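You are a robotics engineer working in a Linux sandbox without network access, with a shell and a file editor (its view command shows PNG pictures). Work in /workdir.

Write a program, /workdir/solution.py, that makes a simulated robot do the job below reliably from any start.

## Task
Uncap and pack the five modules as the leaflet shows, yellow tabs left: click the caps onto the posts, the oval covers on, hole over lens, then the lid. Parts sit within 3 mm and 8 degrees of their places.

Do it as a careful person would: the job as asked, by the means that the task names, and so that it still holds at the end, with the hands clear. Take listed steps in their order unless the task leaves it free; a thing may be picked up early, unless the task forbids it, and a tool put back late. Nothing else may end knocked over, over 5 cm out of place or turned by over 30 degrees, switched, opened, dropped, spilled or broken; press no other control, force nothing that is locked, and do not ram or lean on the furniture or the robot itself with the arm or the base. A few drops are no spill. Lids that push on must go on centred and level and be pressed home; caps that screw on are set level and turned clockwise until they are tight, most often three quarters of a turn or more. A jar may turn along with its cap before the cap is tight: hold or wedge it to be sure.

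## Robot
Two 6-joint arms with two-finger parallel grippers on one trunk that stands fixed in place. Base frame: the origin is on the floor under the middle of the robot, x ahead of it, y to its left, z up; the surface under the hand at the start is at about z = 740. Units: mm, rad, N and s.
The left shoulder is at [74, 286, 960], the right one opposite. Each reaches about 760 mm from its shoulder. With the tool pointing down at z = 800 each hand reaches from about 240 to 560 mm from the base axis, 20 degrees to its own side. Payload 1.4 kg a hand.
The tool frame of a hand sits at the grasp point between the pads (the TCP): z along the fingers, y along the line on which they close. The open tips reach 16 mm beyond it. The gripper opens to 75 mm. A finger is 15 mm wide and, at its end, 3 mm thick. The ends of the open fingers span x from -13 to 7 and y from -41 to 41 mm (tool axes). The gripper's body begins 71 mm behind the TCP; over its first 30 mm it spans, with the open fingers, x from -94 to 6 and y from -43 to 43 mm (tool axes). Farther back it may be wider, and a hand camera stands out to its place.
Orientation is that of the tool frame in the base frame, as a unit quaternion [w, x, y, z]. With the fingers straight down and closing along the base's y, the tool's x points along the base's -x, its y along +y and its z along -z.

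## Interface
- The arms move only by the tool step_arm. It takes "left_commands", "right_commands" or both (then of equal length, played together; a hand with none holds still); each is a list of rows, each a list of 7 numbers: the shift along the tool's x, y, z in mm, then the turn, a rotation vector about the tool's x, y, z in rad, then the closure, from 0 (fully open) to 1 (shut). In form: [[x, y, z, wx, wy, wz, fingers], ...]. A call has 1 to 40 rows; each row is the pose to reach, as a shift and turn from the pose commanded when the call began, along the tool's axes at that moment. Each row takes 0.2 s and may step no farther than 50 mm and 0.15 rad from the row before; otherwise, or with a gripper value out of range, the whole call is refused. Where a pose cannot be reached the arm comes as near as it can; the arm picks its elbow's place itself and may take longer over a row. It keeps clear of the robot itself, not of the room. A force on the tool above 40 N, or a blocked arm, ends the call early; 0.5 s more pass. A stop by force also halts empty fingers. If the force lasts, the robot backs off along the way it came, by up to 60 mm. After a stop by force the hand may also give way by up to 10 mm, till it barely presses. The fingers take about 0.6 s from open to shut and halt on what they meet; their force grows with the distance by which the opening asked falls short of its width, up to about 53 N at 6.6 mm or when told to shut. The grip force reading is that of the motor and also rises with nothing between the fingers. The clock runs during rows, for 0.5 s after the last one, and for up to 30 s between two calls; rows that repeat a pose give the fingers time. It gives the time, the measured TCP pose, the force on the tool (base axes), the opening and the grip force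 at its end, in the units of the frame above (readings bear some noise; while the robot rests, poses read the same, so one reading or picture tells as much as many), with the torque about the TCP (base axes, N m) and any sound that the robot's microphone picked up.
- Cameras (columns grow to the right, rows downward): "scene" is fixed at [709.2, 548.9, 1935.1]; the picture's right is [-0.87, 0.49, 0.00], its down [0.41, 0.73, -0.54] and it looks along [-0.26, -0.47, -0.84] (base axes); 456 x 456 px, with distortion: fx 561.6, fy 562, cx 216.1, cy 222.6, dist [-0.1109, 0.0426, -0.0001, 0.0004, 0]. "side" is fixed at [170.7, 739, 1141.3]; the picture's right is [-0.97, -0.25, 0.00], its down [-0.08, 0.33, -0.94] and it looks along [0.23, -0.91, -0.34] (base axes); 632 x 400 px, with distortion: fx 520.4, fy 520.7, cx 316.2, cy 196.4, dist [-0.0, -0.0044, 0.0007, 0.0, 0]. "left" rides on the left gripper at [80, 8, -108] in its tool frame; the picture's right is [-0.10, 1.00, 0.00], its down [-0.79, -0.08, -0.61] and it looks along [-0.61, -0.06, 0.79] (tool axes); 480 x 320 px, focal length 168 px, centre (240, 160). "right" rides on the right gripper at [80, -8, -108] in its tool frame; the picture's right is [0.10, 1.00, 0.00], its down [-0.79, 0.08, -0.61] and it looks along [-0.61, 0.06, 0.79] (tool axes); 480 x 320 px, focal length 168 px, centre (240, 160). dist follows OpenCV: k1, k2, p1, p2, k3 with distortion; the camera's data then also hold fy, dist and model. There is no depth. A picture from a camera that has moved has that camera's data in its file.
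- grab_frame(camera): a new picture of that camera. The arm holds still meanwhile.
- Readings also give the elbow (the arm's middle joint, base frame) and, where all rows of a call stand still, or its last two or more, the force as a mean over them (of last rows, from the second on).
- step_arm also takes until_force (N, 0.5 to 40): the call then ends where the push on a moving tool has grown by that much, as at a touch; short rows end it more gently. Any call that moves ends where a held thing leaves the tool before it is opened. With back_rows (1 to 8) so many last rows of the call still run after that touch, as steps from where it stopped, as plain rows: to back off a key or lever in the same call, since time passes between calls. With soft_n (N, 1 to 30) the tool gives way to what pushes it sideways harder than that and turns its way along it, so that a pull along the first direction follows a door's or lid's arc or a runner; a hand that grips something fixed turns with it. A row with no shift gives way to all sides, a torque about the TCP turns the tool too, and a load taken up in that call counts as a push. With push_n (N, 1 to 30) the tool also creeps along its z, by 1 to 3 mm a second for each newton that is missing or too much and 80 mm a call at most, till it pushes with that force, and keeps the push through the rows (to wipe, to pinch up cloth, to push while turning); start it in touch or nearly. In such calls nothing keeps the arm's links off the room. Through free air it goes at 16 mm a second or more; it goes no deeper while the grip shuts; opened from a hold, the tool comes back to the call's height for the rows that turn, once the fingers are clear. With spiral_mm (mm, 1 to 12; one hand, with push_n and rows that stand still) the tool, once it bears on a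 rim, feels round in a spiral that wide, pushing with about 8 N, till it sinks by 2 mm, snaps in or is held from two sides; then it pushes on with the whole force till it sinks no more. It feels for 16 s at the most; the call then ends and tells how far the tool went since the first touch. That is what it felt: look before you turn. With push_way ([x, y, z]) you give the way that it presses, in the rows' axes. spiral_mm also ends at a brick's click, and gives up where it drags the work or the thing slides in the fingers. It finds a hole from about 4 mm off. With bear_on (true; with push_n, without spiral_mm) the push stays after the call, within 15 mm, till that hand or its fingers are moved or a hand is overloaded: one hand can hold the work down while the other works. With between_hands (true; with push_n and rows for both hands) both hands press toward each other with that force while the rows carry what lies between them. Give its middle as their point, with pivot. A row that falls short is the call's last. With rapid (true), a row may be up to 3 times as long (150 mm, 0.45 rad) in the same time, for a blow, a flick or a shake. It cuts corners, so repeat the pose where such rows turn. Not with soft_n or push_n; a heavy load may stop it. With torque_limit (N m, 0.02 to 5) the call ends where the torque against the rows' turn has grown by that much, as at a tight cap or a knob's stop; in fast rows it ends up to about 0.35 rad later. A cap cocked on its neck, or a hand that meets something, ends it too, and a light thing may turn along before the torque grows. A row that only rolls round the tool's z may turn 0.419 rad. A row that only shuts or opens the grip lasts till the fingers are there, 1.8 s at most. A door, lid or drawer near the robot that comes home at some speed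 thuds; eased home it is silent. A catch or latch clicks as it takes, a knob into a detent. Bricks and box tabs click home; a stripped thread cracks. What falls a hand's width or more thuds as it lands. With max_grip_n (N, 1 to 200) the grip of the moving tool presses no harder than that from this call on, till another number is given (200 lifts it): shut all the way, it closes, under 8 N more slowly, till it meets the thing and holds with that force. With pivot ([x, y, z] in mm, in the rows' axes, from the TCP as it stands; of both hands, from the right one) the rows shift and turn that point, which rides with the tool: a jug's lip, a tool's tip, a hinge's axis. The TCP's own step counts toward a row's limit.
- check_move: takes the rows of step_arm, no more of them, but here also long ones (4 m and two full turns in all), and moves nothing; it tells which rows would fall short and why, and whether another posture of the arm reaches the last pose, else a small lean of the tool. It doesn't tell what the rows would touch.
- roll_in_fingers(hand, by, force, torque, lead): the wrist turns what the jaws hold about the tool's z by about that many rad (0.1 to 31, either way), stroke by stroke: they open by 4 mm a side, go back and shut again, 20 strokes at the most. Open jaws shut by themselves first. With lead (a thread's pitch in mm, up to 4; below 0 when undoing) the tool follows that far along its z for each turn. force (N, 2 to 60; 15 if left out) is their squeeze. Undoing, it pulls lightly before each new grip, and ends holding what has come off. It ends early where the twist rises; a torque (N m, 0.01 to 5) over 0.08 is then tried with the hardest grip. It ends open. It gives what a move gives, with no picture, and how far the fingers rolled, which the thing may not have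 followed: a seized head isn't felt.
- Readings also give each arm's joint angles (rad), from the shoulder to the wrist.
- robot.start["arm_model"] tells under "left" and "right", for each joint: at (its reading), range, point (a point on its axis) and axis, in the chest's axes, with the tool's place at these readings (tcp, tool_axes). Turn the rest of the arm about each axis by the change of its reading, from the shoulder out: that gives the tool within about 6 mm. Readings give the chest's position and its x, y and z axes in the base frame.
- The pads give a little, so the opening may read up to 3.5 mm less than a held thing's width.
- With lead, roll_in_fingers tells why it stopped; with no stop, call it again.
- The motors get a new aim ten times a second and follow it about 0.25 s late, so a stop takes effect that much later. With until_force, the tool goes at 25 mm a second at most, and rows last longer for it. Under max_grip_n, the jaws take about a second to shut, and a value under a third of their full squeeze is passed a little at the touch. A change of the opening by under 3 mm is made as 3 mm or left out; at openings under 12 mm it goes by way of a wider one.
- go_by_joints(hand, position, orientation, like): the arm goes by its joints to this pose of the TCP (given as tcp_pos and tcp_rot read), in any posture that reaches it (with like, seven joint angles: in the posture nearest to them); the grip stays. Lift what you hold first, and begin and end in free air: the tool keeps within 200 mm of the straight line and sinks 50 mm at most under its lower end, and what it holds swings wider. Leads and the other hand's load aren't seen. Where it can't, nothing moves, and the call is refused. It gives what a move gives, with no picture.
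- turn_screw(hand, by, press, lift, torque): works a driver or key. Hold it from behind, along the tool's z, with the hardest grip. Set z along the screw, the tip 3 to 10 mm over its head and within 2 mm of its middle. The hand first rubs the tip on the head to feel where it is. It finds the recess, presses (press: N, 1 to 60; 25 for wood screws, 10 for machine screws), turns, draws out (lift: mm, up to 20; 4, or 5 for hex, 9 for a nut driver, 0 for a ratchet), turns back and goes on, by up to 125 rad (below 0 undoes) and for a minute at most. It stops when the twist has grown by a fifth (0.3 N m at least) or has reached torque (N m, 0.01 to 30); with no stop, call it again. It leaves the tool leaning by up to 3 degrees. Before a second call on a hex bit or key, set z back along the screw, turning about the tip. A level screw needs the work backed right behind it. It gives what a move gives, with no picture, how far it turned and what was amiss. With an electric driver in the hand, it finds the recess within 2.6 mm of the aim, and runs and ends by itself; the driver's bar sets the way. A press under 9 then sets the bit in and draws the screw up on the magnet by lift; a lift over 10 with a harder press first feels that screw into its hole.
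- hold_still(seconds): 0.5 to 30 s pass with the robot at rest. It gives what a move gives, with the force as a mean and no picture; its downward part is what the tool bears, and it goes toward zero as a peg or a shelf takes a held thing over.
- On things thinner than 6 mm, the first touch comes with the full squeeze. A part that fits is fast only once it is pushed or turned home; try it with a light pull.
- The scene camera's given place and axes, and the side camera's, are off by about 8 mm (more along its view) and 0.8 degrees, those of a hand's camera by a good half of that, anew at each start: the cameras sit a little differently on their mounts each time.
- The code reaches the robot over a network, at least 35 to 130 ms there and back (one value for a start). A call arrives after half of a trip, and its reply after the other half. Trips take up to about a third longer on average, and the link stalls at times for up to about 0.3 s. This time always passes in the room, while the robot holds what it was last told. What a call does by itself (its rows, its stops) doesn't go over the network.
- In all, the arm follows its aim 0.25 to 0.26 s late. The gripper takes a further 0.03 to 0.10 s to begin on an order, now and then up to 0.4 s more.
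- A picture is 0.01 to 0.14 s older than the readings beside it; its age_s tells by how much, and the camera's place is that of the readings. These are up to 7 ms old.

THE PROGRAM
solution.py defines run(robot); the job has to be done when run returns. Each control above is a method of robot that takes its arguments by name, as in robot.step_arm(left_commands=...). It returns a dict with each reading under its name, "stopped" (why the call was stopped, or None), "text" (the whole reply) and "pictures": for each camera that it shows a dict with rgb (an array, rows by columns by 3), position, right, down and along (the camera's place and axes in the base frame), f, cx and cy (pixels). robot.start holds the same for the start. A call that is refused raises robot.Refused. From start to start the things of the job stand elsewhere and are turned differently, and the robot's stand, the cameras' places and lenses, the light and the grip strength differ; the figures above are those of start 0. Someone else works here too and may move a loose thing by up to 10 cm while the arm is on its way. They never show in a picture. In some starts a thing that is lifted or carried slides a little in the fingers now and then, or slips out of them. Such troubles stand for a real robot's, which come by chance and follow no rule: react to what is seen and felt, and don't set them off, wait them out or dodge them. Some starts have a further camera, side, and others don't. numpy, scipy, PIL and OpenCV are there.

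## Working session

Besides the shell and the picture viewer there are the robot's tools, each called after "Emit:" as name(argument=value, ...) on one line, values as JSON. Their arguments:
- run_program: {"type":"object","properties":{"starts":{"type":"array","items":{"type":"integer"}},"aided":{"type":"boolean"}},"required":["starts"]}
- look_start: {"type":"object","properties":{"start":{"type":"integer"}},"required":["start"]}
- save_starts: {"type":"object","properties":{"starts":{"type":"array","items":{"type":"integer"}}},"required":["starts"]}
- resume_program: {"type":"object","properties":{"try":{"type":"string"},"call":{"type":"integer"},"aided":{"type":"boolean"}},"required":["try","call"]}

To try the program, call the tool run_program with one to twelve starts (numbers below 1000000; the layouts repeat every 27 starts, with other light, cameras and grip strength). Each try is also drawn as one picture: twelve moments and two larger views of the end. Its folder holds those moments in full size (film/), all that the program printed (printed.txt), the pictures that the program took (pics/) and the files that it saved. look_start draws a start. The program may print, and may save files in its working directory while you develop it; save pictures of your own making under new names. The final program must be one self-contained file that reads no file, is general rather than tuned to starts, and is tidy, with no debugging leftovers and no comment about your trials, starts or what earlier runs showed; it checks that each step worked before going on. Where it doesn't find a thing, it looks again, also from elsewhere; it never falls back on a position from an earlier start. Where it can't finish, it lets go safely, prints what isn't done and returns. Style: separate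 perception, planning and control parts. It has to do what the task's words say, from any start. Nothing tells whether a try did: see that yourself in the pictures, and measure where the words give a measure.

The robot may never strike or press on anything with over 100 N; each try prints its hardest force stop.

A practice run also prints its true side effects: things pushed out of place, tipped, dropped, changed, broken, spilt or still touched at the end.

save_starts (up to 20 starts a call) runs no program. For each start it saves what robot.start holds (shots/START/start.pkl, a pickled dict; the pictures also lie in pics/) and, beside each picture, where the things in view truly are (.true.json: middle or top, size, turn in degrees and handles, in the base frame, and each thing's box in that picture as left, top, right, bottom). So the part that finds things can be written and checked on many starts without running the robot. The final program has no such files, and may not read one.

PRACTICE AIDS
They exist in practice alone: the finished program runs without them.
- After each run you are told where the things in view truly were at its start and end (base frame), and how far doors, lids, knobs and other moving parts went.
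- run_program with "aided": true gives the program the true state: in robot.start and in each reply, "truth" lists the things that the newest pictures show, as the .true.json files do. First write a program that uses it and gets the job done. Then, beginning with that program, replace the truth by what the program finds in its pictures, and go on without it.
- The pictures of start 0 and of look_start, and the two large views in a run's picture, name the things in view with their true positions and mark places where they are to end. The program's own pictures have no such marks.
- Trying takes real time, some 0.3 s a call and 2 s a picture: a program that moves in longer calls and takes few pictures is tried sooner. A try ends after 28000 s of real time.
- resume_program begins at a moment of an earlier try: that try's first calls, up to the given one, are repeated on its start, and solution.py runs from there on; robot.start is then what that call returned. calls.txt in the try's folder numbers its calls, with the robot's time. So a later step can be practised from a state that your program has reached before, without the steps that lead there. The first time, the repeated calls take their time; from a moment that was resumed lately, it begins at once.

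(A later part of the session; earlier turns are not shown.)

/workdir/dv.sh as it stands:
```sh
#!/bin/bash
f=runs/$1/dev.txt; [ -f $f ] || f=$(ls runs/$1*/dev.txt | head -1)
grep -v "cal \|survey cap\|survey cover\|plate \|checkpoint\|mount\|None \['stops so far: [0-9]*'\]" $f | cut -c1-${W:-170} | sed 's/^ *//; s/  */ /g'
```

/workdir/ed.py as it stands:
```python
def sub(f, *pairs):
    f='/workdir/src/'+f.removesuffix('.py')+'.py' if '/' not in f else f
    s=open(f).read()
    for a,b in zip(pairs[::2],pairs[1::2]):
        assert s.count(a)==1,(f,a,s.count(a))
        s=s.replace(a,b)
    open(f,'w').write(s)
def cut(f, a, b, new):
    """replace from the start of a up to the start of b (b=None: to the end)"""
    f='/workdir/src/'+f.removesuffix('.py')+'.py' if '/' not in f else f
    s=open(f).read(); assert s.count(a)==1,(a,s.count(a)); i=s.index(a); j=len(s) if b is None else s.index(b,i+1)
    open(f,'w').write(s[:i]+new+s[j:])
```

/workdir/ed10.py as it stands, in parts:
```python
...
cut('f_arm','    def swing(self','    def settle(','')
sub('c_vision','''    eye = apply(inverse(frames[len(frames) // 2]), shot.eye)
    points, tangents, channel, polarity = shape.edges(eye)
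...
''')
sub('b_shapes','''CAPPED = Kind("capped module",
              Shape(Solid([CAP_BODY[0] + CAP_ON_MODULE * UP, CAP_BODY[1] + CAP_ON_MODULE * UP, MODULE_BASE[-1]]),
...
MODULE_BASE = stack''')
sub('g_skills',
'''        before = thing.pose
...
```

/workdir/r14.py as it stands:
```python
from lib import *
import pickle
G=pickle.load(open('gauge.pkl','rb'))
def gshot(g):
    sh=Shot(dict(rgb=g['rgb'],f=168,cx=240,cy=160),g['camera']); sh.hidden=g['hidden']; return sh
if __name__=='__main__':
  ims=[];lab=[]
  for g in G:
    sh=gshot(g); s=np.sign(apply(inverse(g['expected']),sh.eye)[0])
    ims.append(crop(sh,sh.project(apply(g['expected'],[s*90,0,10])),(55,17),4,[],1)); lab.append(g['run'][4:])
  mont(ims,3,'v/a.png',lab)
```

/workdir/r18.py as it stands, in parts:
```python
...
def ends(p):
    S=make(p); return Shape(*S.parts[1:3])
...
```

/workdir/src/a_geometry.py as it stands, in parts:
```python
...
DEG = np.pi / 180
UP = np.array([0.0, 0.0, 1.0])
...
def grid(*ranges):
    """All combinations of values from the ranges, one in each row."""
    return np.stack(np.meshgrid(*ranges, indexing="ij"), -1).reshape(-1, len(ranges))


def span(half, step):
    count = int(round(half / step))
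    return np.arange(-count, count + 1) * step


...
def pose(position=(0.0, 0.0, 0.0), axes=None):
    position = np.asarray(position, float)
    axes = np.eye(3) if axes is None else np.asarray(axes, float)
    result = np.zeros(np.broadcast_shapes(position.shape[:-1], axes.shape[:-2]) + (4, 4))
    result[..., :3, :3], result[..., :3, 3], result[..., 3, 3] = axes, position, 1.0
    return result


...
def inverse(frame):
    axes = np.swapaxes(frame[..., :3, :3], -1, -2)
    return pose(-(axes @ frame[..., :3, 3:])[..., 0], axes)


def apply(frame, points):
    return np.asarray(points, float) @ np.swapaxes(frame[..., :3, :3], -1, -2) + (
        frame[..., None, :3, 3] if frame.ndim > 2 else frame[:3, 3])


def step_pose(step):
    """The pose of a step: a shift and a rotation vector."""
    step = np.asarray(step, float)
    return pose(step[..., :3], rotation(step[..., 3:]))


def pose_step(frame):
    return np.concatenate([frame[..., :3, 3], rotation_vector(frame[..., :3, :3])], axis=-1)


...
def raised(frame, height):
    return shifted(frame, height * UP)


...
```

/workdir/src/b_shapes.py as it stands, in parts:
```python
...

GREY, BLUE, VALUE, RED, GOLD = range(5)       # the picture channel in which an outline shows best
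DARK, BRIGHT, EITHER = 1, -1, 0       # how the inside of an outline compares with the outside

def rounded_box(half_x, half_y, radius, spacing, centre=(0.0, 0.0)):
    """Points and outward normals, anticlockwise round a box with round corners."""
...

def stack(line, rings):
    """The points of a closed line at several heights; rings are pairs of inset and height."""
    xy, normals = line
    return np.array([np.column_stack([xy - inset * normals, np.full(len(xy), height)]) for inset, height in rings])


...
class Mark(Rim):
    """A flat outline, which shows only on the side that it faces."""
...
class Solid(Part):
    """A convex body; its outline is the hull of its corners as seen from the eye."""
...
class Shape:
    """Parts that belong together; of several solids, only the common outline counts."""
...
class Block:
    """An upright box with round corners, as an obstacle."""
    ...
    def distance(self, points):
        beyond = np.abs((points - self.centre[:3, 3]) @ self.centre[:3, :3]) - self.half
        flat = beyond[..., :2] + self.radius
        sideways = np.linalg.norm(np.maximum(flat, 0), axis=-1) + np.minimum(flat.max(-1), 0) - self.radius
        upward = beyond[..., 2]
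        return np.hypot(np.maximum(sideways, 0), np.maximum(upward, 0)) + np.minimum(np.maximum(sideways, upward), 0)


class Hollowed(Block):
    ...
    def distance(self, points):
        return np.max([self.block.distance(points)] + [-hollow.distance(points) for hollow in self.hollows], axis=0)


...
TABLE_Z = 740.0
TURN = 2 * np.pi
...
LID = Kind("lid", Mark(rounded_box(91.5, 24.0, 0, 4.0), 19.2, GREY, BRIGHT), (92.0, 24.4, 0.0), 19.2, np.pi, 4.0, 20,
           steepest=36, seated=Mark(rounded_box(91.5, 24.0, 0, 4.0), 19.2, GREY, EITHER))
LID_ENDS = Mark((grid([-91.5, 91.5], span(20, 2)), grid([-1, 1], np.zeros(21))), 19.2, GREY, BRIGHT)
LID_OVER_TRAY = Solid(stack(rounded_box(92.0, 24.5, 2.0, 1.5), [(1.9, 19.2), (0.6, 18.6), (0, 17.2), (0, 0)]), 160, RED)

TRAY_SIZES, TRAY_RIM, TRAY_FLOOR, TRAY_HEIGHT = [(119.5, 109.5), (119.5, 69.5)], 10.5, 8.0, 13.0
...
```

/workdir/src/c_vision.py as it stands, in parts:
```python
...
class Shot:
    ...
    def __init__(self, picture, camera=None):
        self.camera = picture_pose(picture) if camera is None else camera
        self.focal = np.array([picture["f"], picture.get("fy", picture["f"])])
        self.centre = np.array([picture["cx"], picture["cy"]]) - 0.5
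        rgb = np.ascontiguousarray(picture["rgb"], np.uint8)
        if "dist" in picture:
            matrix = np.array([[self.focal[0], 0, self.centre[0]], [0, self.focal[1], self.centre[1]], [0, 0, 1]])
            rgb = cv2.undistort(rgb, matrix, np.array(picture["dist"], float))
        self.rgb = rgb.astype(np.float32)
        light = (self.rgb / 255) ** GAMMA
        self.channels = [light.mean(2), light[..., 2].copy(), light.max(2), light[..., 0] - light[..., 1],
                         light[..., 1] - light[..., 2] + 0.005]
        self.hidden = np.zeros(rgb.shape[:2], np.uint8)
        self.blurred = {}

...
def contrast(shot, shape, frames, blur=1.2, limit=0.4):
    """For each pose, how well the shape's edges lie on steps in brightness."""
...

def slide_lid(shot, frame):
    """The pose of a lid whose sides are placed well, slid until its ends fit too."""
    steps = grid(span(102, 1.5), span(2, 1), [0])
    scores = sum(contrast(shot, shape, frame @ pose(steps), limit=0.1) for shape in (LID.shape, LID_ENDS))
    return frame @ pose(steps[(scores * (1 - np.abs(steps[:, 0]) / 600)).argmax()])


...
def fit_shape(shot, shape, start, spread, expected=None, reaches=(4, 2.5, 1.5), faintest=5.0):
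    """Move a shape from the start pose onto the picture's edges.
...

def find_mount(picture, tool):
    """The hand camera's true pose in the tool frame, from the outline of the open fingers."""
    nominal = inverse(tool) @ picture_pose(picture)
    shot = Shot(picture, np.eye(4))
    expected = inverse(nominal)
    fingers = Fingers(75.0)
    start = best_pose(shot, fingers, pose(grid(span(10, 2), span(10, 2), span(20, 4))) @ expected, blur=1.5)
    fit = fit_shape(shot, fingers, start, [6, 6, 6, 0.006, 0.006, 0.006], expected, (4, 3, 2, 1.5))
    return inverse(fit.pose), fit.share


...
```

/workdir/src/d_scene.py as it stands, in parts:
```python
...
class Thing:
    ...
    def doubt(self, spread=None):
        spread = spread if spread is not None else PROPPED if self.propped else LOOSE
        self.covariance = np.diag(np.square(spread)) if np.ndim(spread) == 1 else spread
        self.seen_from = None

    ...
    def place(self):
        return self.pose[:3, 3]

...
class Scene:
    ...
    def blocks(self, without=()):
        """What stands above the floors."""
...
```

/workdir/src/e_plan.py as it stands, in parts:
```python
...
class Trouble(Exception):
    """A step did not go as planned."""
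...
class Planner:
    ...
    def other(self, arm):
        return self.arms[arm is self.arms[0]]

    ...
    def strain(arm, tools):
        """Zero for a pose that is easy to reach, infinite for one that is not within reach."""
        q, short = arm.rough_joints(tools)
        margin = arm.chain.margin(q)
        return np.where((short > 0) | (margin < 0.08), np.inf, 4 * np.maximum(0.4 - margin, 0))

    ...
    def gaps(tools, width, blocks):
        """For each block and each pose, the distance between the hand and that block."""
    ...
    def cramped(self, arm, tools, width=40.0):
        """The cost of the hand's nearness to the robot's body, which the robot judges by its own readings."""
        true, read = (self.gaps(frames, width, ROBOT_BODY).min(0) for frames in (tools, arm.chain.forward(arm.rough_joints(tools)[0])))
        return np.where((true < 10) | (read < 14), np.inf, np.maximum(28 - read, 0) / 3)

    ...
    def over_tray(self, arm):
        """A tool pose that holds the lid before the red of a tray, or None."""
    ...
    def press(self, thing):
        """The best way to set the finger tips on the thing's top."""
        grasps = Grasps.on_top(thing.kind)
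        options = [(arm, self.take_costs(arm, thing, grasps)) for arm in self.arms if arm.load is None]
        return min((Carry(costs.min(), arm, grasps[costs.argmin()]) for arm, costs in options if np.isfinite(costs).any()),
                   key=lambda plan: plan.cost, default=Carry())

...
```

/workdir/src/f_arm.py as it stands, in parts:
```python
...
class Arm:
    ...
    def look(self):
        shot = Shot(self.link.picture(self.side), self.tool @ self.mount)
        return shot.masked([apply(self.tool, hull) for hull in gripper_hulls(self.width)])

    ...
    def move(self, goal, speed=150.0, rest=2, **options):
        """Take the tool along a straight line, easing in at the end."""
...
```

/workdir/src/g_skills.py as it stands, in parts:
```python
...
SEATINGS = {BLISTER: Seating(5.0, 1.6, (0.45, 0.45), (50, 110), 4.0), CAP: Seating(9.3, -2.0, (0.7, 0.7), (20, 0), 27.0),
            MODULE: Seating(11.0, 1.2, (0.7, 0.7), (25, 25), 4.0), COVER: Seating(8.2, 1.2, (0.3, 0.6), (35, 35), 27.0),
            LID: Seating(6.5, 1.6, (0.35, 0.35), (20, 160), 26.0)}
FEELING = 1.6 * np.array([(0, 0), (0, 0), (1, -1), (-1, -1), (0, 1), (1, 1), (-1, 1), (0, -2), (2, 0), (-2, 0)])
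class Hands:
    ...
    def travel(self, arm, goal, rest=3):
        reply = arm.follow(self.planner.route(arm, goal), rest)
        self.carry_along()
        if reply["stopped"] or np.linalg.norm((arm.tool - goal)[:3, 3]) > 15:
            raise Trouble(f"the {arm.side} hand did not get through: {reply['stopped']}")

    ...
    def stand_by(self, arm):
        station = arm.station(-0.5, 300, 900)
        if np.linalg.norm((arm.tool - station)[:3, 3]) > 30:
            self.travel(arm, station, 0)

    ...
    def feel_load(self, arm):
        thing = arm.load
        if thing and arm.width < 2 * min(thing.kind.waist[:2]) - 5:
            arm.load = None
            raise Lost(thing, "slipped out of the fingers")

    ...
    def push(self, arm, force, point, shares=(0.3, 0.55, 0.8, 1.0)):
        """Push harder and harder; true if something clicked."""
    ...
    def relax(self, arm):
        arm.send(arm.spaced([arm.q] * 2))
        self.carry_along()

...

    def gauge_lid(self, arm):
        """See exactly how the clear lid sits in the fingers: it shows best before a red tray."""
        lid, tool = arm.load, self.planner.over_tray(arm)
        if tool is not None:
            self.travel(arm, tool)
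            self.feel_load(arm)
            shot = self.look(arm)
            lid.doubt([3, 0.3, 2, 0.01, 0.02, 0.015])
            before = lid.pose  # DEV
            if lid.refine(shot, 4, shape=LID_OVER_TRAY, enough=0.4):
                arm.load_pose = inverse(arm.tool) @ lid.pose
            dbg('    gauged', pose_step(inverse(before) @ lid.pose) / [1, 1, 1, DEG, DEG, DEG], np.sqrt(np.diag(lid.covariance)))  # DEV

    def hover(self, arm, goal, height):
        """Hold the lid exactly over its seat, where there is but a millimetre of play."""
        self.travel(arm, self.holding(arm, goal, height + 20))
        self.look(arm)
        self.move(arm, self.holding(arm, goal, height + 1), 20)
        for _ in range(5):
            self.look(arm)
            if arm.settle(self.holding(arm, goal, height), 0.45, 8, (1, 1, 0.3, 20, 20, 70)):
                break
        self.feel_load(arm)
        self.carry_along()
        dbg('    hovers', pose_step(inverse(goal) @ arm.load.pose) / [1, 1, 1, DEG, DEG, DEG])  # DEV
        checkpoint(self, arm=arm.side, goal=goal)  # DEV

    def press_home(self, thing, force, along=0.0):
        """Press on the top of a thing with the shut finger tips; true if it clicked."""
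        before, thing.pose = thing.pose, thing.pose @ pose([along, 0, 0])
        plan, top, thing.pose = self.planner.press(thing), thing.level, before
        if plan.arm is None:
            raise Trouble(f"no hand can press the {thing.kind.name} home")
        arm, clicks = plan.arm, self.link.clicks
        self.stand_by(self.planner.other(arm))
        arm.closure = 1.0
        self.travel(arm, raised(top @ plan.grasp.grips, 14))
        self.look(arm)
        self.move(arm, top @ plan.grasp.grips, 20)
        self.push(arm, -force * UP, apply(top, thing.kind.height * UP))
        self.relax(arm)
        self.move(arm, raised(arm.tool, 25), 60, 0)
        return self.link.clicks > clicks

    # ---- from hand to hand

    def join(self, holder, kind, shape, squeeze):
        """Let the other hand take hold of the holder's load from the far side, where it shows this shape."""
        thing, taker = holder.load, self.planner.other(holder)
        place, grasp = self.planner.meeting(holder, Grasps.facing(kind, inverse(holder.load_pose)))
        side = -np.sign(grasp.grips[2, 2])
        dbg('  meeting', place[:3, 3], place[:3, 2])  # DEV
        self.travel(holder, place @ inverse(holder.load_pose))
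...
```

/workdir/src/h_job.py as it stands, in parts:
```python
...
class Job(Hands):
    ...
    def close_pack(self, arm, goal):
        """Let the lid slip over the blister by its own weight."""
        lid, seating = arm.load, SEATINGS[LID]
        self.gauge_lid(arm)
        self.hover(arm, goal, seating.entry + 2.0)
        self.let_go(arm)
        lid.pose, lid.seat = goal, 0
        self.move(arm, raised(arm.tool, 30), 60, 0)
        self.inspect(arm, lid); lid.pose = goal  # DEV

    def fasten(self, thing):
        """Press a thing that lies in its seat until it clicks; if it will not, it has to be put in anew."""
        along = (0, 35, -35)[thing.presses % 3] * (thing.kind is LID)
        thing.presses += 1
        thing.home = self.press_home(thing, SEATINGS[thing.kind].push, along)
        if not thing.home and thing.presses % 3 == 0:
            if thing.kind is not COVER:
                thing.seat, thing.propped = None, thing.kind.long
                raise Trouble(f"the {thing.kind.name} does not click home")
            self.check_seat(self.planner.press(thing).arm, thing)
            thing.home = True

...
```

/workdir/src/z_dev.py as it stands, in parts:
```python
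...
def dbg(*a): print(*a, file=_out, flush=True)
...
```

```bash
cd /workdir; cat src/e_plan.py
```

```text
# ======================================================================================
# Planning: grasps, places and ways
# ======================================================================================

SAFE_Z = TABLE_Z + 50.0         # only the leaflet and the robot reach higher than this
ROBOT_BODY = [Block(pose([0, 0, 780]), 163, 700, 75)] + [Block(pose([60, y, 850]), 70, 70, 210, 70) for y in (-300, 300)]
TABLE = Block(pose([0, 0, TABLE_Z - 200]), 2000, 2000, 200)
FINGER_SECTIONS = [(16, -7, 2.0), (10, -12, 3.4), (2, -18, 4.6), (-8, -26, 6.2), (-18, -35, 9), (-30, -45, 14),
                   (-45, -58, 20), (-66, -94, 23)]       # z, x of the slanted edge, thickness
FINGER_POINTS = np.array([(x, side * y, z, side) for z, edge, thickness in FINGER_SECTIONS for side in (-1, 1)
                          for x in np.linspace(edge, 6.6, 3) for y in (0, thickness)])
BODY_POINTS = np.vstack([grid([-94, -44, 6], [-45, 0, 45], [-75, -110]), grid([-85, -5], [-40, 40], [-160, -210]),
                         [(x, y, z) for x, z in ((71, -115), (89, -101), (85, -132), (102, -119)) for y in (-22, 22)]])
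HAND_POINTS = np.vstack([FINGER_POINTS, np.column_stack([BODY_POINTS, np.zeros(len(BODY_POINTS))])])
TIP_CORNER = np.array([7.0, 0.0, 16.0])
FLIP = pose(axes=rotation([np.pi, 0, 0]))


class Trouble(Exception):
    """A step did not go as planned."""


class Lost(Trouble):
    """A thing is no longer where it was thought to be."""

    def __init__(self, thing, how):
        super().__init__(f"the {thing.kind.name} {how}")
        self.thing = thing


MISHAPS = (Trouble, ArithmeticError, IndexError, ValueError, np.linalg.LinAlgError)


def hand_points(tools, width):
    local = HAND_POINTS[:, :3] + np.multiply.outer(np.asarray(width, float) / 2, HAND_POINTS[:, 3])[..., None] * [0, 1, 0]
    return local @ np.swapaxes(tools[..., :3, :3], -1, -2) + tools[..., None, :3, 3]


def hand_blocks(arm):
    """The hand, and the wrist behind it, as obstacles for the other arm."""
    return [Block(arm.tool @ pose([-12, 0, -20]), 19, arm.width / 2 + 8, 36),
            Block(arm.tool @ pose([-44, 0, -250]), 52, 55, 230), Block(arm.tool @ pose([55, 0, -136]), 50, 22, 36)]


def top_grasp(yaw, lean, low, along=0.0):
    """The tool's pose in the frame of a thing that it takes from above, tips down to the height low."""
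    axes = tool_axes(yaw, lean)
    behind = 7.0 * (1 - lean / (45 * DEG))
    low += 14.0 * np.sin(max(-lean, 0))
    return pose(np.array([along - behind * np.cos(yaw), -behind * np.sin(yaw), low]) - axes @ TIP_CORNER, axes)


def under_grasp(yaw, lean, height):
    """The tool's pose in the frame of a thing that it takes from below, the middle of its tips at this height."""
    return pose([0, 0, height]) @ FLIP @ pose(axes=tool_axes(yaw, lean)) @ pose([0, 0, -14])


def hook(kind, holds):
    """The tilt with which a load enters its seat: a cover leads with the end that is away from the camera."""
    angle = 9 * DEG * (kind is COVER) * np.sign(holds[..., 1, 0])
    return pose(axes=rotation(np.multiply.outer(angle, [1.0, 0, 0])))


class Grasps:
    """Ways to hold a thing: the tool's poses in its frame before and after closing, the openings and costs."""

    def __init__(self, kind, grips, gaps, costs, holds=None):
        self.kind, self.grips, self.gaps, self.costs = kind, grips, gaps, costs
        on_ends = np.abs(kind.askew(grips)) > 60 * DEG
        self.holds = np.where(on_ends[..., None, None], grips, kind.squared(grips)) if holds is None else holds
        self.openings, self.widths = kind.width(grips) + 2 * gaps, kind.width(self.holds)

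    def __getitem__(self, index):
        return Grasps(self.kind, self.grips[index], self.gaps[index], self.costs[index], self.holds[index])

    def fit_to_seat(self, mount):
        """Whether the thing is held square and deep enough, and a lid so that the camera sees both its ends."""
        kind, holds = self.kind, self.holds
        fit = (np.abs(kind.askew(self.grips)) < 6.5 * DEG) & (apply(holds, [TIP_CORNER])[:, 0, 2] < kind.height - 4.5)
        if kind.oval:
            fit &= self.widths < 2 * kind.waist[0] + 0.55
        if kind is LID:
            ends = apply(inverse(holds @ mount), grid([-92, 92], [0], [kind.height]))
            fit &= (ends[..., 1] > -0.85 * ends[..., 2]).all(1) & (np.abs(holds[:, 0, 3]) < 45)
        return fit

    @classmethod
    @functools.cache
    def of(cls, kind, tight=False):
        """Grasps from above. The tight ones open less, take a cover by its upper edge, or tilt away to the side."""
        leans = np.arange(-22.5 * DEG if kind.long else 0, kind.steepest, 7.5 * DEG)
        yaws, offsets = ([0, np.pi], span(75, 15)) if kind.long else (np.arange(24) * 15 * DEG, [0])
        gaps = [6.0, 3.5] if not tight else [5.0] if kind is LID else [3.0, 1.5]
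        raises = [0, 3.5] if tight and kind is COVER else [0]
        sways = np.array([-11, -6, 6, 11]) * DEG if tight and kind is LID else [0]
        yaw, lean, along, gap, up, sway = grid(yaws, leans, offsets, gaps, raises, sways).T
        grips = np.array([top_grasp(*values) for values in zip(yaw, lean, 0 * up, along)])
        grips = pose(np.outer(kind.low + up + 25 * np.abs(sway), UP), rotation(np.outer(sway, [1, 0, 0]))) @ grips
        askew = np.abs(kind.askew(grips)) / (45 * DEG)
        costs = (1.5 * (lean / (45 * DEG)) ** 2 + 0.3 * (lean < 0) + (along / 50) ** 2 + np.minimum(2.5 * askew ** 2, 2.0)
                 + 0.2 * (6 - gap) + 0.3 * up + 200 * sway ** 2)
        return cls(kind, grips, gap, costs)[(askew < 1.01) | (askew > 1.99)]

    @classmethod
    def held(cls, arm):
        grips = inverse(arm.load_pose)[None]
        held = cls(arm.load.kind, grips, np.array([3.5]), np.zeros(1), grips)
        held.widths = np.array([arm.width])
        return held

    @classmethod
    def on_top(cls, kind):
        """Poses in which the shut finger tips stand on the middle of the thing's top."""
        yaw, lean = grid(np.arange(24) * 15 * DEG, np.array([0, -10, 10, 20, 30]) * DEG).T
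        axes = np.array([tool_axes(*values) for values in zip(yaw, lean)])
        tips = np.column_stack([7 * np.sign(lean), 0 * lean, 16 + 0 * lean])
        grips = pose(kind.height * UP - (axes @ tips[..., None])[..., 0], axes)
        return cls(kind, grips, -kind.width(grips) / 2, 3 * np.abs(lean))

    @classmethod
    def facing(cls, kind, held):
        """Grasps from the far side of a thing that is held with this grip, the fingers crossed."""
        closing = np.arctan2(held[1, 1], held[0, 1])
        if held[2, 2] < 0:
            grips = [under_grasp(turn - closing, lean, 5.0) for turn, lean in grid([0, np.pi], [-30 * DEG, -20 * DEG])]
        else:
            grips = [top_grasp(turn + closing, lean, kind.low + 2) for turn, lean in grid([0, np.pi], [0, 15 * DEG])]
        return cls(kind, np.array(grips), np.full(4, 10.0), np.zeros(4))


class Carry:
    """A plan to carry a thing: the arm, its grasp, and the pose in which the thing is set down."""

    def __init__(self, cost=np.inf, arm=None, grasp=None, goal=None, final=False):
        self.cost, self.arm, self.grasp, self.goal, self.final = cost, arm, grasp, goal, final


def equal_poses(kind, frame):
    """The poses in which a thing is as good as in this one."""
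    return frame @ pose(axes=rotation(np.arange(0, TURN - 0.01, kind.period or 15 * DEG)[:, None] * UP))


class Planner:
    def __init__(self, scene, arms):
        self.scene, self.arms = scene, arms

    def other(self, arm):
        return self.arms[arm is self.arms[0]]

    # ---- costs

    @staticmethod
    def strain(arm, tools):
        """Zero for a pose that is easy to reach, infinite for one that is not within reach."""
        q, short = arm.rough_joints(tools)
        margin = arm.chain.margin(q)
        return np.where((short > 0) | (margin < 0.08), np.inf, 4 * np.maximum(0.4 - margin, 0))

    @staticmethod
    def gaps(tools, width, blocks):
        """For each block and each pose, the distance between the hand and that block."""
        points = hand_points(tools, width)
        gaps = np.full((len(blocks), len(tools)), 99.0)
        for k, block in enumerate(blocks):
            near = block.distance(tools[:, :3, 3]) < 250
            gaps[k, near] = block.distance(points[near]).min(-1)
        return gaps

    def crowding(self, tools, width, thing, floor):
        """The cost of the hand's nearness to anything but the thing and the floor that it stands on."""
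        higher = [block for block in self.scene.floors() if TABLE_Z + 2 * block.half[2] > floor + 3]
        gaps = self.gaps(tools, width, self.scene.blocks([thing]) + higher)
        body = apply(tools, BODY_POINTS)
        headroom = np.min([block.distance(body).min(-1) for block in self.scene.blocks([thing]) + [TABLE]], axis=0)
        cost = (np.maximum(1 - gaps / 5, 0) ** 2).sum(0) * 2.5 + np.maximum(1 - headroom / 20, 0) ** 2 * 3
        return np.where((gaps.min(0) < -2) | (headroom < 4), np.inf, cost)

    def cramped(self, arm, tools, width=40.0):
        """The cost of the hand's nearness to the robot's body, which the robot judges by its own readings."""
        true, read = (self.gaps(frames, width, ROBOT_BODY).min(0) for frames in (tools, arm.chain.forward(arm.rough_joints(tools)[0])))
        return np.where((true < 10) | (read < 14), np.inf, np.maximum(28 - read, 0) / 3)

    def take_costs(self, arm, thing, grasps):
        tools = thing.level @ grasps.grips
        costs = grasps.costs + np.maximum(self.strain(arm, tools), self.strain(arm, raised(tools, 45)))
        fair = np.isfinite(costs)
        costs[fair] += self.crowding(tools[fair], grasps.openings[fair], thing, thing.place[2])
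        fair = np.isfinite(costs)
        costs[fair] += np.max([self.cramped(arm, raised(tools[fair], height), grasps.openings[fair]) for height in (0, 25)], axis=0)
        return costs

    def put_costs(self, arm, thing, grasps, goals):
        """For each grasp, the cost of setting the thing down in the best of the goals, and that goal."""
        tools = goals @ grasps.holds[:, None]
        entering = raised(goals @ (hook(thing.kind, grasps.holds) @ grasps.holds)[:, None], 10)
        costs = np.max([self.strain(arm, frames) for frames in (tools, entering, raised(tools, 45))], axis=0)
        beyond = costs > np.sort(costs, axis=1)[:, [min(len(goals) - 1, 7)]]
        fair = np.isfinite(costs) & ~beyond
        widths = np.broadcast_to(grasps.widths[:, None] + 7, costs.shape)
        costs[fair] += self.crowding(tools[fair], widths[fair], thing, goals[0, 2, 3])
        costs[fair] += self.cramped(arm, tools[fair])
        costs[beyond | ~grasps.fit_to_seat(arm.mount)[:, None]] = np.inf
        return costs.min(1), goals[costs.argmin(1)]

    # ---- carrying

    def free_spots(self, thing):
        """Poses on the table or in a tray with room all round."""
        half_x, half_y, _ = thing.kind.size
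        yaws = np.arange(0, thing.kind.period or 0.01, 15 * DEG) if thing.kind.long else [0]
        spots = step_pose(grid(np.arange(275, 540, 20.0), span(400, 20), [TABLE_Z + 9], [0], [0], yaws))
        outline = apply(spots, stack(rounded_box(half_x, half_y, 0, 8.0), [(0, 0)])[0])
        room = np.min([block.distance(outline * [1, 1, 0] + [0, 0, z]).min(-1) for z in (TABLE_Z + 3, TABLE_Z + 10)
                       for block in self.scene.blocks([thing]) + self.scene.floors()[-1:]], axis=0)
        spots = spots[(room > 16) & (outline[..., 0].min(-1) > 235)]
        spots[:, 2, 3] = [self.scene.floor_at(place) for place in spots[:, :3, 3]]
        return spots, 0.5 * np.maximum(1 - room[(room > 16) & (outline[..., 0].min(-1) > 235)] / 32, 0)

    def takings(self, thing):
        """The arms that can take the thing, or the one that has it, with their grasps and costs."""
        for arm in self.arms:
            if arm.load is thing:
                return [(arm, Grasps.held(arm), np.zeros(1))]
        options = []
        for grasps in (Grasps.of(thing.kind), Grasps.of(thing.kind, tight=True)):
            for arm in (arm for arm in self.arms if arm.load is None):
                costs = self.take_costs(arm, thing, grasps)
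                if np.isfinite(costs).any():
                    options.append((arm, grasps[np.isfinite(costs)], costs[np.isfinite(costs)]))
            if any(costs.min() < 3 for _, _, costs in options):
                break
        return options

    def lift(self, thing):
        """The easiest way to pick the thing up."""
        return min((Carry(costs.min(), arm, grasps[costs.argmin()]) for arm, grasps, costs in self.takings(thing)),
                   key=lambda plan: plan.cost, default=Carry())

    def direct(self, thing, seat, takings):
        best = Carry()
        for arm, grasps, costs in takings:
            more, goals = self.put_costs(arm, thing, grasps, equal_poses(thing.kind, seat))
            k = (costs + more).argmin()
            if costs[k] + more[k] < best.cost:
                best = Carry(costs[k] + more[k], arm, grasps[k], goals[k], True)
        return best

    def relay(self, thing, seat, takings):
        """Set the thing down on a free spot, from where it is easy to bring to its seat."""
        spots, narrow = self.free_spots(thing)
        chosen = np.argsort(narrow + np.linalg.norm(spots[:, :3, 3] - seat[:3, 3], axis=1) / 400)[:60]
        turns = np.array([0, np.pi]) if thing.kind.long else np.arange(0, TURN, 20 * DEG)
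        frames = (spots[chosen, None] @ pose(axes=rotation(turns[:, None] * UP))).reshape(-1, 4, 4)
        grasps, onward = Grasps.of(thing.kind), np.full(len(frames), 12.0)
        grasps = grasps[grasps.gaps > 5]
        for arm in self.arms:
            costs = grasps.costs + self.put_costs(arm, thing, grasps, equal_poses(thing.kind, seat))[0]
            good = np.argsort(costs)[:24]
            onward = np.minimum(onward, (costs[good] + self.strain(arm, frames[:, None] @ grasps.grips[good])).min(1))
        onward += np.repeat(narrow[chosen] + np.arange(len(chosen)) / 200, len(turns))
        best = Carry()
        for arm, grasps, costs in takings:
            good = np.argsort(costs)[:24]
            total = onward[:, None] + costs[good] + self.strain(arm, frames[:, None] @ grasps.holds[good])
            spot, k = np.unravel_index(np.argsort(total, axis=None)[:200], total.shape)
            tools = frames[spot] @ grasps.holds[good[k]]
            total = total[spot, k] + self.crowding(tools, grasps.widths[good[k]] + 7, thing, TABLE_Z) + self.cramped(arm, tools)
            n = total.argmin()
            if total[n] < best.cost:
                best = Carry(total[n], arm, grasps[good[k[n]]], frames[spot[n]])
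        return best

    def carry(self, thing, seat):
        """The next leg of the thing's way to its seat."""
        takings = self.takings(thing)
        plan = self.direct(thing, seat, takings)
        if plan.cost > 4.0:
            detour = self.relay(thing, seat, takings)
            plan = detour if detour.cost + 2.5 < plan.cost else plan
        return plan

    def parking(self, arm):
        """The nearest free spot on which the arm can set its load down."""
        thing, grasps = arm.load, Grasps.held(arm)
        spots, narrow = self.free_spots(thing)
        turns = np.array([0, np.pi]) if thing.kind.long else np.arange(0, TURN, 20 * DEG)
        frames = (spots[:, None] @ pose(axes=rotation(turns[:, None] * UP))).reshape(-1, 4, 4)
        tools = frames @ grasps.holds[0]
        costs = np.repeat(narrow, len(turns)) + self.strain(arm, tools) + np.linalg.norm((tools - arm.tool)[:, :3] @ [50, 0, 0, 1], axis=1) / 200
        good = np.argsort(costs)[:100]
        costs = costs[good] + self.crowding(tools[good], grasps.widths[0] + 7, thing, TABLE_Z) + self.cramped(arm, tools[good])
        if not np.isfinite(costs).any():
            raise Trouble(f"there is no room to set the {thing.kind.name} down")
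        return frames[good[costs.argmin()]]

    def touch_spot(self, arm, goal):
        """A bare place on or before the plate, where the load can be stood for a moment, or None."""
        places = apply(self.scene.plate, grid([-37.0, -135.0], span(100, 11.25), [0]))
        frames = pose([[*place[:2], self.scene.floor_at(place)] for place in places], goal[:3, :3])
        tools, blocks = frames @ inverse(arm.load_pose), self.scene.blocks([arm.load])
        outline = apply(frames, stack(rounded_box(*arm.load.kind.size, 4.0), [(0, 2)])[0])
        room = np.min([block.distance(outline).min(-1) for block in blocks + self.scene.floors()[:-1]], axis=0)
        costs = self.strain(arm, tools) + self.crowding(tools, arm.width, arm.load, TABLE_Z + PLATE_TOP)
        costs += np.maximum(1 - room / 8, 0) + np.linalg.norm((frames - goal)[:, :3, 3], axis=1) / 100
        costs += np.where(room < 2.5, np.inf, self.cramped(arm, tools))
        return frames[costs.argmin()] if costs.min() < 6 else None

    def over_tray(self, arm):
        """A tool pose that holds the lid before the red of a tray, or None."""
        if not self.scene.trays:
            return None
        steps = step_pose(grid(span(40, 20), span(40, 20), [38], [0], [0], np.arange(0, TURN, 15 * DEG)))
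        costs, tools = [], []
        for frame, half in self.scene.trays:
            tools.append(frame @ steps @ inverse(arm.load_pose))
            eye, ends = (tools[-1] @ arm.mount)[:, None, :3, 3], apply(frame @ steps, grid([-92, 92], [-25, 25], [19]))
            behind = eye + (ends - eye) * (eye[..., 2:] - TABLE_Z - TRAY_FLOOR) / (eye - ends)[..., 2:]
            outside = np.maximum(Block(frame, *half, 40).distance(behind + 8 * UP) + 15, 0)
            costs.append((outside * (100 / np.linalg.norm(ends - eye, axis=2)) ** 3).sum(1) / 10)
        costs, tools = np.concatenate(costs), np.concatenate(tools)
        costs += self.strain(arm, tools) + self.cramped(arm, tools) + np.linalg.norm(tools[:, :3, 0] - arm.tool[:3, 0], axis=1) / 4
        costs[self.gaps(tools, arm.width, self.scene.blocks([arm.load])).min(0) < 10] = np.inf
        return tools[costs.argmin()] if np.isfinite(costs.min()) else None

    def press(self, thing):
        """The best way to set the finger tips on the thing's top."""
        grasps = Grasps.on_top(thing.kind)
        options = [(arm, self.take_costs(arm, thing, grasps)) for arm in self.arms if arm.load is None]
        return min((Carry(costs.min(), arm, grasps[costs.argmin()]) for arm, costs in options if np.isfinite(costs).any()),
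                   key=lambda plan: plan.cost, default=Carry())

    def meeting(self, holder, takes):
        """Where in the air the other hand can best take the holder's load: its pose and which grip."""
        taker, upright = self.other(holder), inverse(holder.load_pose)[2, 2] < 0
        toward = holder.chain.mirror * (1 if upright else -1)
        x, bearing, tilt, spin = grid([340, 380], span(40 * DEG, 10 * DEG), np.arange(55, 100, 7.5) * DEG,
                                      np.arange(0, TURN, 10 * DEG)).T
        axes = rotation(np.outer(bearing, UP)) @ rotation(np.outer(-toward * tilt, [1, 0, 0])) @ rotation(np.outer(spin, UP))
        frames = pose(np.column_stack([x, 0 * x, 870 + 0 * x]), axes)
        held = self.strain(holder, frames @ inverse(holder.load_pose))
        frames, held = frames[np.isfinite(held)], held[np.isfinite(held)]
        back = pose([0, 0, -60 if upright else 60])
        total = held[:, None] + takes.costs + np.maximum(self.strain(taker, frames[:, None] @ takes.grips),
                                                         self.strain(taker, frames[:, None] @ back @ takes.grips))
        place, k = np.unravel_index(np.argsort(total, axis=None)[:200], total.shape)
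        total, blocks = total[place, k], self.scene.blocks([holder.load]) + [TABLE] + ROBOT_BODY
        for tools in (frames[place] @ inverse(holder.load_pose), frames[place] @ takes.grips[k], frames[place] @ back @ takes.grips[k]):
            total += 4 * np.maximum(1 - self.gaps(tools, 45.0, blocks).min(0) / 30, 0) ** 2
        if not len(total) or total.min() > 8:
            raise Trouble("the hands find no place to meet")
        return frames[place[total.argmin()]], takes[k[total.argmin()]]

    def square_grip(self, arm, kind, place, grip):
        """The grip, turned about the thing's axis so that the pads meet its flat sides well enough."""
        turns = span(180 * DEG, 5 * DEG)
        grips = pose(axes=rotation(turns[:, None] * UP)) @ grip
        tools = np.array([place @ grips, place @ pose(60 * UP) @ grips])
        costs = self.strain(arm, tools).max(0) + 0.5 * np.abs(turns) + (kind.askew(grips) / (25 * DEG)) ** 2
        blocks = self.scene.blocks(self.scene.things) + self.scene.floors() + [TABLE] + ROBOT_BODY
        return grips[(costs + 4 * np.maximum(1 - self.gaps(tools[0], 40.0, blocks).min(0) / 30, 0) ** 2).argmin()]

    # ---- looking

    def view(self, arm, target, distance, turn=0.0, lean=0.0, off=16 * DEG):
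        """A tool pose from which the camera sees the target, as near to the wishes as may be, or None."""
        turns, leans = grid(span(90 * DEG, 15 * DEG), np.arange(-20, 51, 5) * DEG).T
        bearing = np.arctan2(*(target - arm.chain.base)[1::-1])
        tilt = rotation(np.outer(leans, [np.sin(bearing), -np.cos(bearing), 0]))
        axes = tilt @ rotation(np.outer(bearing + turns, UP)) @ FINGERS_DOWN
        tools = pose(target - distance * axes @ [-np.sin(off), 0, np.cos(off)] - axes @ arm.mount[:3, 3], axes)
        costs = self.strain(arm, tools) + self.cramped(arm, tools) + np.abs(turns - turn) + 2 * np.abs(leans - lean)
        blocks = self.scene.blocks([arm.load]) + ROBOT_BODY + hand_blocks(self.other(arm))
        costs[(self.gaps(tools, arm.width, blocks).min(0) < 20) | (hand_points(tools, arm.width)[..., 2].min(-1) < SAFE_Z - 10)] = np.inf
        return tools[costs.argmin()] if np.isfinite(costs.min()) else None

    def square_on(self, arm, target):
        """The turn of a view that looks straight across the plate."""
        return yaw_of(self.scene.plate) - np.arctan2(*(target - arm.chain.base)[1::-1])

    def side_views(self, arm, tool):
        """Poses above and beside a grasp, the best first, for a close look at the thing."""
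        tools = raised(tool, 60) @ pose([[0, 35, 0], [0, -35, 0], [-45, 0, 0], [0, 0, 0]])
        gaps = self.gaps(tools, 60.0, self.scene.blocks(self.scene.things) + ROBOT_BODY).min(0)
        costs = np.minimum(self.strain(arm, tools) + self.cramped(arm, tools), 50) + np.maximum(15 - gaps, 0)
        order = np.argsort(costs + [0, 0, 1.5, 2])
        return tools[order[:max(np.count_nonzero(costs < 12), 1)]]

    # ---- ways

    def lowest(self, arm, tools):
        points = hand_points(tools, arm.width)[..., 2].min(-1)
        return points if arm.load is None else np.minimum(points, apply(tools @ arm.load_pose, arm.load.kind.shape.corners)[..., 2].min(-1) - 8)

    def aloft(self, arm, tools):
        return shifted(tools, np.maximum(SAFE_Z - self.lowest(arm, tools), 0)[..., None] * UP)

    def route(self, arm, goal):
        """Postures that take the hand up, across and down to the goal, clear of everything."""
        here, there = self.aloft(arm, arm.tool), self.aloft(arm, goal)
        first, last = arm.joints_for(here)[0], arm.joints_for(there)[0]
        blocks = self.scene.blocks(self.scene.things) + ROBOT_BODY + hand_blocks(self.other(arm))
        enough = min(15.0, self.gaps(np.array([here, there]), arm.width, blocks).min() - 1)
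        detours = [[]] + [[arm.joints_for(arm.station(bearing, radius, height))[0] * [1, 1, 1, 1, 1, 0] + share * np.eye(6)[5]
                           for bearing, share in stops]
                          for radius, height in ((330, 860), (280, 950))
                          for stops in ([((first[0] + last[0]) / 2, (first[5] + last[5]) / 2)], [(first[0], first[5])],
                                        [(last[0], last[5])], [(first[0], first[5]), (last[0], last[5])])]
        best, widest = None, -np.inf
        for stops in detours:
            knots = [first, *stops, last]
            path = np.vstack([np.linspace(a, b, int(np.abs(b - a).max() / 0.09) + 2)[1:] for a, b in zip(knots[:-1], knots[1:])])
            tools = arm.tool_at(path, 0.0)
            sagging = self.lowest(arm, tools) < SAFE_Z - 1
            tools = self.aloft(arm, tools)
            path[sagging] = arm.joints_for(tools[sagging])[0] if sagging.any() else path[sagging]
            gap = min(self.gaps(tools, arm.width, blocks).min(), self.gaps(arm.chain.forward(path), arm.width, ROBOT_BODY).min())
            if gap > widest:
                best, widest = path, gap
            if gap >= enough:
                break
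        if widest < min(enough, 0):
            raise Trouble(f"the {arm.side} hand finds no free way")
        ends = [arm.joints_for(between(a, b, np.linspace(0, 1, int(abs(b[2, 3] - a[2, 3]) / 20) + 2)[1:]))[0]
                for a, b in ((arm.tool, here), (there, goal))]
        return np.vstack([ends[0], best, ends[1]])
```

```bash
cd /workdir; cp -r src src_bak5; cat > ed1.py <<'E'
from ed import *
sub('b_shapes',
"GREY, BLUE, VALUE, RED, GOLD = range(5)       # the picture channel","GREY, BLUE, VALUE, RED, GOLD, TINT = range(6)     # the picture channel",
"DARK, BRIGHT, EITHER = 1, -1, 0       # how","DARK, BRIGHT, EITHER = 1, -1, 0                   # how",
"""def stack(line, rings):""","""def ends(half_x, half_y):
    \"\"\"Points and outward normals on the two short sides of a long box.\"\"\"
    ys = span(half_y, 2)
    return grid([-half_x, half_x], ys), grid([-1, 1], 0 * ys)


def stack(line, rings):""",
"""LID_ENDS = Mark((grid([-91.5, 91.5], span(20, 2)), grid([-1, 1], np.zeros(21))), 19.2, GREY, BRIGHT)
LID_OVER_TRAY = Solid(stack(rounded_box(92.0, 24.5, 2.0, 1.5), [(1.9, 19.2), (0.6, 18.6), (0, 17.2), (0, 0)]), 160, RED)
""","""LID_ENDS = Mark(ends(91.5, 20), 19.2, GREY, BRIGHT)
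LID_LEDGE = Shape(Mark(ends(85.7, 16), 5.5, TINT, BRIGHT), Mark(ends(90.15, 16), 5.5, TINT, DARK))
LID_OVER_TRAY = Shape(Solid(stack(rounded_box(92.0, 24.4, 2.0, 1.5), [(1.75, 19.2), (0.45, 18.6), (0, 10), (0, -0.5)]), 160, TINT),
                      LID_LEDGE, Mark((grid(span(80, 8), [-18.5, 18.5]), grid(np.zeros(21), [-1, 1])), 5.5, TINT, BRIGHT))
""")
sub('c_vision',
"""        self.channels = [light.mean(2), light[..., 2].copy(), light.max(2), light[..., 0] - light[..., 1],
                         light[..., 1] - light[..., 2] + 0.005]
""","""        red, green, blue = np.moveaxis(light, -1, 0)
        self.channels = [light.mean(2), blue.copy(), light.max(2), red - green, green - blue + 0.005, (red - green) / (red + green + 0.01)]
""",
'''def slide_lid(shot, frame):
    """The pose of a lid whose sides are placed well, slid until its ends fit too."""
    steps = grid(span(102, 1.5), span(2, 1), [0])
    scores = sum(contrast(shot, shape, frame @ pose(steps), limit=0.1) for shape in (LID.shape, LID_ENDS))
    return frame @ pose(steps[(scores * (1 - np.abs(steps[:, 0]) / 600)).argmax()])
''','''def slide_lid(shot, frame):
    """The pose of a lid whose sides are placed well, slid until its ends fit too."""
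    steps = grid(span(102, 1.5), span(2, 1), [0])
    scores = sum(contrast(shot, shape, frame @ pose(steps), limit=0.1) for shape in (LID.shape, LID_ENDS))
    return frame @ pose(steps[(scores * (1 - np.abs(steps[:, 0]) / 600)).argmax()])
''',
'''def find_mount(picture, tool):''','''def gauge_lid(shot, expected):
    """The exact pose of a held lid that is seen against a red tray, or None if that is in doubt."""
    shifts = span(16, 0.5)
    frames = expected @ pose(np.outer(shifts, [1, 0, 0]))
    scores = sum(contrast(shot, shape, frames, blur=0.7, limit=0.15) for shape in (LID_LEDGE, LID_OVER_TRAY))
    scores -= 0.004 * np.abs(shifts)
    best = scores.argmax()
    fit = fit_shape(shot, LID_OVER_TRAY, frames[best], [3, 0.3, 2, 0.01, 0.02, 0.015], reaches=(2, 1.5), faintest=2.5)
    dbg('    gauge', shifts[best], '%.3f %.3f %.2f' % (scores[best], scores[np.abs(shifts - shifts[best]) > 2].max(), fit.share))  # DEV
    return fit.pose if scores[best] > scores[np.abs(shifts - shifts[best]) > 2].max() + 0.015 and fit.share > 0.35 else None


def find_mount(picture, tool):''')
cut('e_plan','    def over_tray(self, arm):','    def press(self, thing):','''    def over_tray(self, arm):
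        """Up to three different tool poses that hold the lid before the red of a tray, the best first."""
        steps = step_pose(grid(span(80, 20), span(80, 20), [38], [0], [0], np.arange(0, TURN, 15 * DEG)))
        costs, tools = [np.zeros(0)], [np.zeros((0, 4, 4))]
        for frame, half in self.scene.trays:
            tools.append(frame @ steps @ inverse(arm.load_pose))
            eye, corners = (tools[-1] @ arm.mount)[:, None, :3, 3], apply(frame @ steps, grid([-92, 92], [-25, 25], [19]))
            behind = eye + (corners - eye) * (eye[..., 2:] - TABLE_Z - TRAY_FLOOR) / (eye - corners)[..., 2:]
            outside = np.maximum(Block(frame, *half, 80).distance(behind + 32 * UP) + 32, 0)
            costs.append((outside * (100 / np.linalg.norm(corners - eye, axis=2)) ** 3).sum(1) / 10)
        costs, tools, chosen = np.concatenate(costs), np.concatenate(tools), []
        costs += self.strain(arm, tools) + self.cramped(arm, tools) + np.linalg.norm(tools[:, :3, 0] - arm.tool[:3, 0], axis=1) / 4
        costs[self.gaps(tools, arm.width, self.scene.blocks([arm.load])).min(0) < 10] = np.inf
        while len(chosen) < 3 and np.isfinite(costs).any():
            chosen.append(tools[costs.argmin()])
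            costs[np.linalg.norm((tools - chosen[-1])[:, :3, 0], axis=1) < 0.4] = np.inf
        return chosen

''')
cut('g_skills','    def gauge_lid(self, arm):','    def hover(self','''    def measure_lid(self, arm):
        """See exactly how the clear lid sits in the fingers: it shows best before a red tray."""
        for tool in self.planner.over_tray(arm):
            self.travel(arm, tool)
            self.feel_load(arm)
            frame = gauge_lid(self.look(arm), arm.load.pose)
            if frame is not None:
                dbg('    gauged', pose_step(inverse(arm.load.pose) @ frame) / [1, 1, 1, DEG, DEG, DEG])  # DEV
                arm.load_pose = inverse(arm.tool) @ frame
                return

''')
cut('g_skills','    def press_home(self','    # ---- from hand to hand','''    def press_home(self, thing, wipe=0):
        """Press on the top of a thing with the shut finger tips; true if it clicked.

        With wipe (1 or -1) the tips first draw it lightly to and fro along its length, for it to drop into place.
        """
        plan, top = self.planner.press(thing), thing.level
        if plan.arm is None:
            raise Trouble(f"no hand can press the {thing.kind.name} home")
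        arm, clicks, point = plan.arm, self.link.clicks, apply(top, thing.kind.height * UP)
        self.stand_by(self.planner.other(arm))
        arm.closure = 1.0
        self.travel(arm, raised(top @ plan.grasp.grips, 14))
        self.look(arm)
        self.move(arm, top @ plan.grasp.grips, 20)
        light = 6.0 * abs(wipe)
        for change in [-light * UP] + [wipe * sideways * top[:3, 0] for sideways in (6.0, -14.0, 8.0)] if wipe else ():
            self.push(arm, change, point, (0.5, 1.0))
        if self.link.clicks == clicks:
            self.push(arm, (light - SEATINGS[thing.kind].push) * UP, point)
        self.relax(arm)
        self.move(arm, raised(arm.tool, 25), 60, 0)
        return self.link.clicks > clicks

''')
sub('g_skills',"(20, 160), 26.0)}","(20, 160), 19.0)}")
sub('h_job',"        self.gauge_lid(arm)\n","        self.measure_lid(arm)\n",
"""        along = (0, 35, -35)[thing.presses % 3] * (thing.kind is LID)
        thing.presses += 1
        thing.home = self.press_home(thing, SEATINGS[thing.kind].push, along)
""","""        thing.presses += 1
        thing.home = self.press_home(thing, (-1, 0, 1)[thing.presses % 3] * (thing.kind is LID))
""")
E
python ed1.py; grep -n "ends" src/*.py | grep -v '"""' | cut -c1-160; cat > r20.py <<'E'
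from r14 import *
for g in G:
    print(g['run'],end=' '); T=gauge_lid(gshot(g),g['expected'])
E
python r20.py
```

```text
src/b_shapes.py:43:def ends(half_x, half_y):
src/b_shapes.py:314:LID_ENDS = Mark(ends(91.5, 20), 19.2, GREY, BRIGHT)
src/b_shapes.py:315:LID_LEDGE = Shape(Mark(ends(85.7, 16), 5.5, TINT, BRIGHT), Mark(ends(90.15, 16), 5.5, TINT, DARK))
src/c_vision.py:297:        ends = np.abs(normals[:, 0]) > 0.5
src/c_vision.py:298:        weights = np.where(ends, 0.4 / ends.sum(), 0.6 / (~ends).sum()) / (1 + bool(holes))
src/e_plan.py:71:        on_ends = np.abs(kind.askew(grips)) > 60 * DEG
src/e_plan.py:72:        self.holds = np.where(on_ends[..., None, None], grips, kind.squared(grips)) if holds is None else holds
src/e_plan.py:85:            ends = apply(inverse(holds @ mount), grid([-92, 92], [0], [kind.height]))
src/e_plan.py:86:            fit &= (ends[..., 1] > -0.85 * ends[..., 2]).all(1) & (np.abs(holds[:, 0, 3]) < 45)
src/e_plan.py:426:        ends = [arm.joints_for(between(a, b, np.linspace(0, 1, int(abs(b[2, 3] - a[2, 3]) / 20) + 2)[1:]))[0]
src/e_plan.py:428:        return np.vstack([ends[0], best, ends[1]])
042_start274     gauge 0.5 0.158 0.075 0.47
042_start275     gauge 2.5 0.141 0.055 0.54
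042_start279     gauge -1.0 0.139 0.053 0.55
042_start3     gauge 0.0 0.147 0.062 0.57
042_start6     gauge -1.0 0.106 0.035 0.35
043_start7     gauge -9.5 0.149 0.064 0.63
044_start10     gauge -0.5 0.245 0.091 0.64
044_start13     gauge 1.0 0.116 0.072 0.60
044_start2     gauge 1.0 0.097 0.041 0.58
044_start20     gauge 1.0 0.097 0.041 0.58
044_start9     gauge 0.5 0.197 0.103 0.54
045_start0     gauge 0.0 0.169 0.075 0.53
045_start1     gauge -1.5 0.151 0.082 0.62
045_start11     gauge 1.5 0.136 0.069 0.60
045_start12     gauge -1.0 0.162 0.087 0.60
045_start14     gauge -0.5 0.205 0.124 0.75
045_start16     gauge 0.0 0.106 0.059 0.52
045_start2     gauge -0.5 0.150 0.093 0.55
```

```bash
cd /workdir; sed -i 's/def ends(half_x/def short_sides(half_x/; s/Mark(ends(/Mark(short_sides(/g' src/b_shapes.py; sed -i 's/and fit.share > 0.35 else None/and fit.share > 0.3 else None/' src/c_vision.py; ./dv.sh 045_start8 | grep -n "TROUBLE\|CRASH" | head -30; ./dv.sh 045_start8 | wc -l
```

```text
359:TROUBLE the module is not where it was
422:TROUBLE no module is in sight
430:TROUBLE no module is in sight
447:TROUBLE the fingers did not close on the module
450:TROUBLE the module is not where it was
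458:TROUBLE the module is not where it was
477:TROUBLE the fingers did not close on the module
480:TROUBLE the module is not where it was
490:TROUBLE the module is not where it was
500:TROUBLE the module is not where it was
508:TROUBLE the module is not where it was
584:TROUBLE the right hand did not get through: None
828
```

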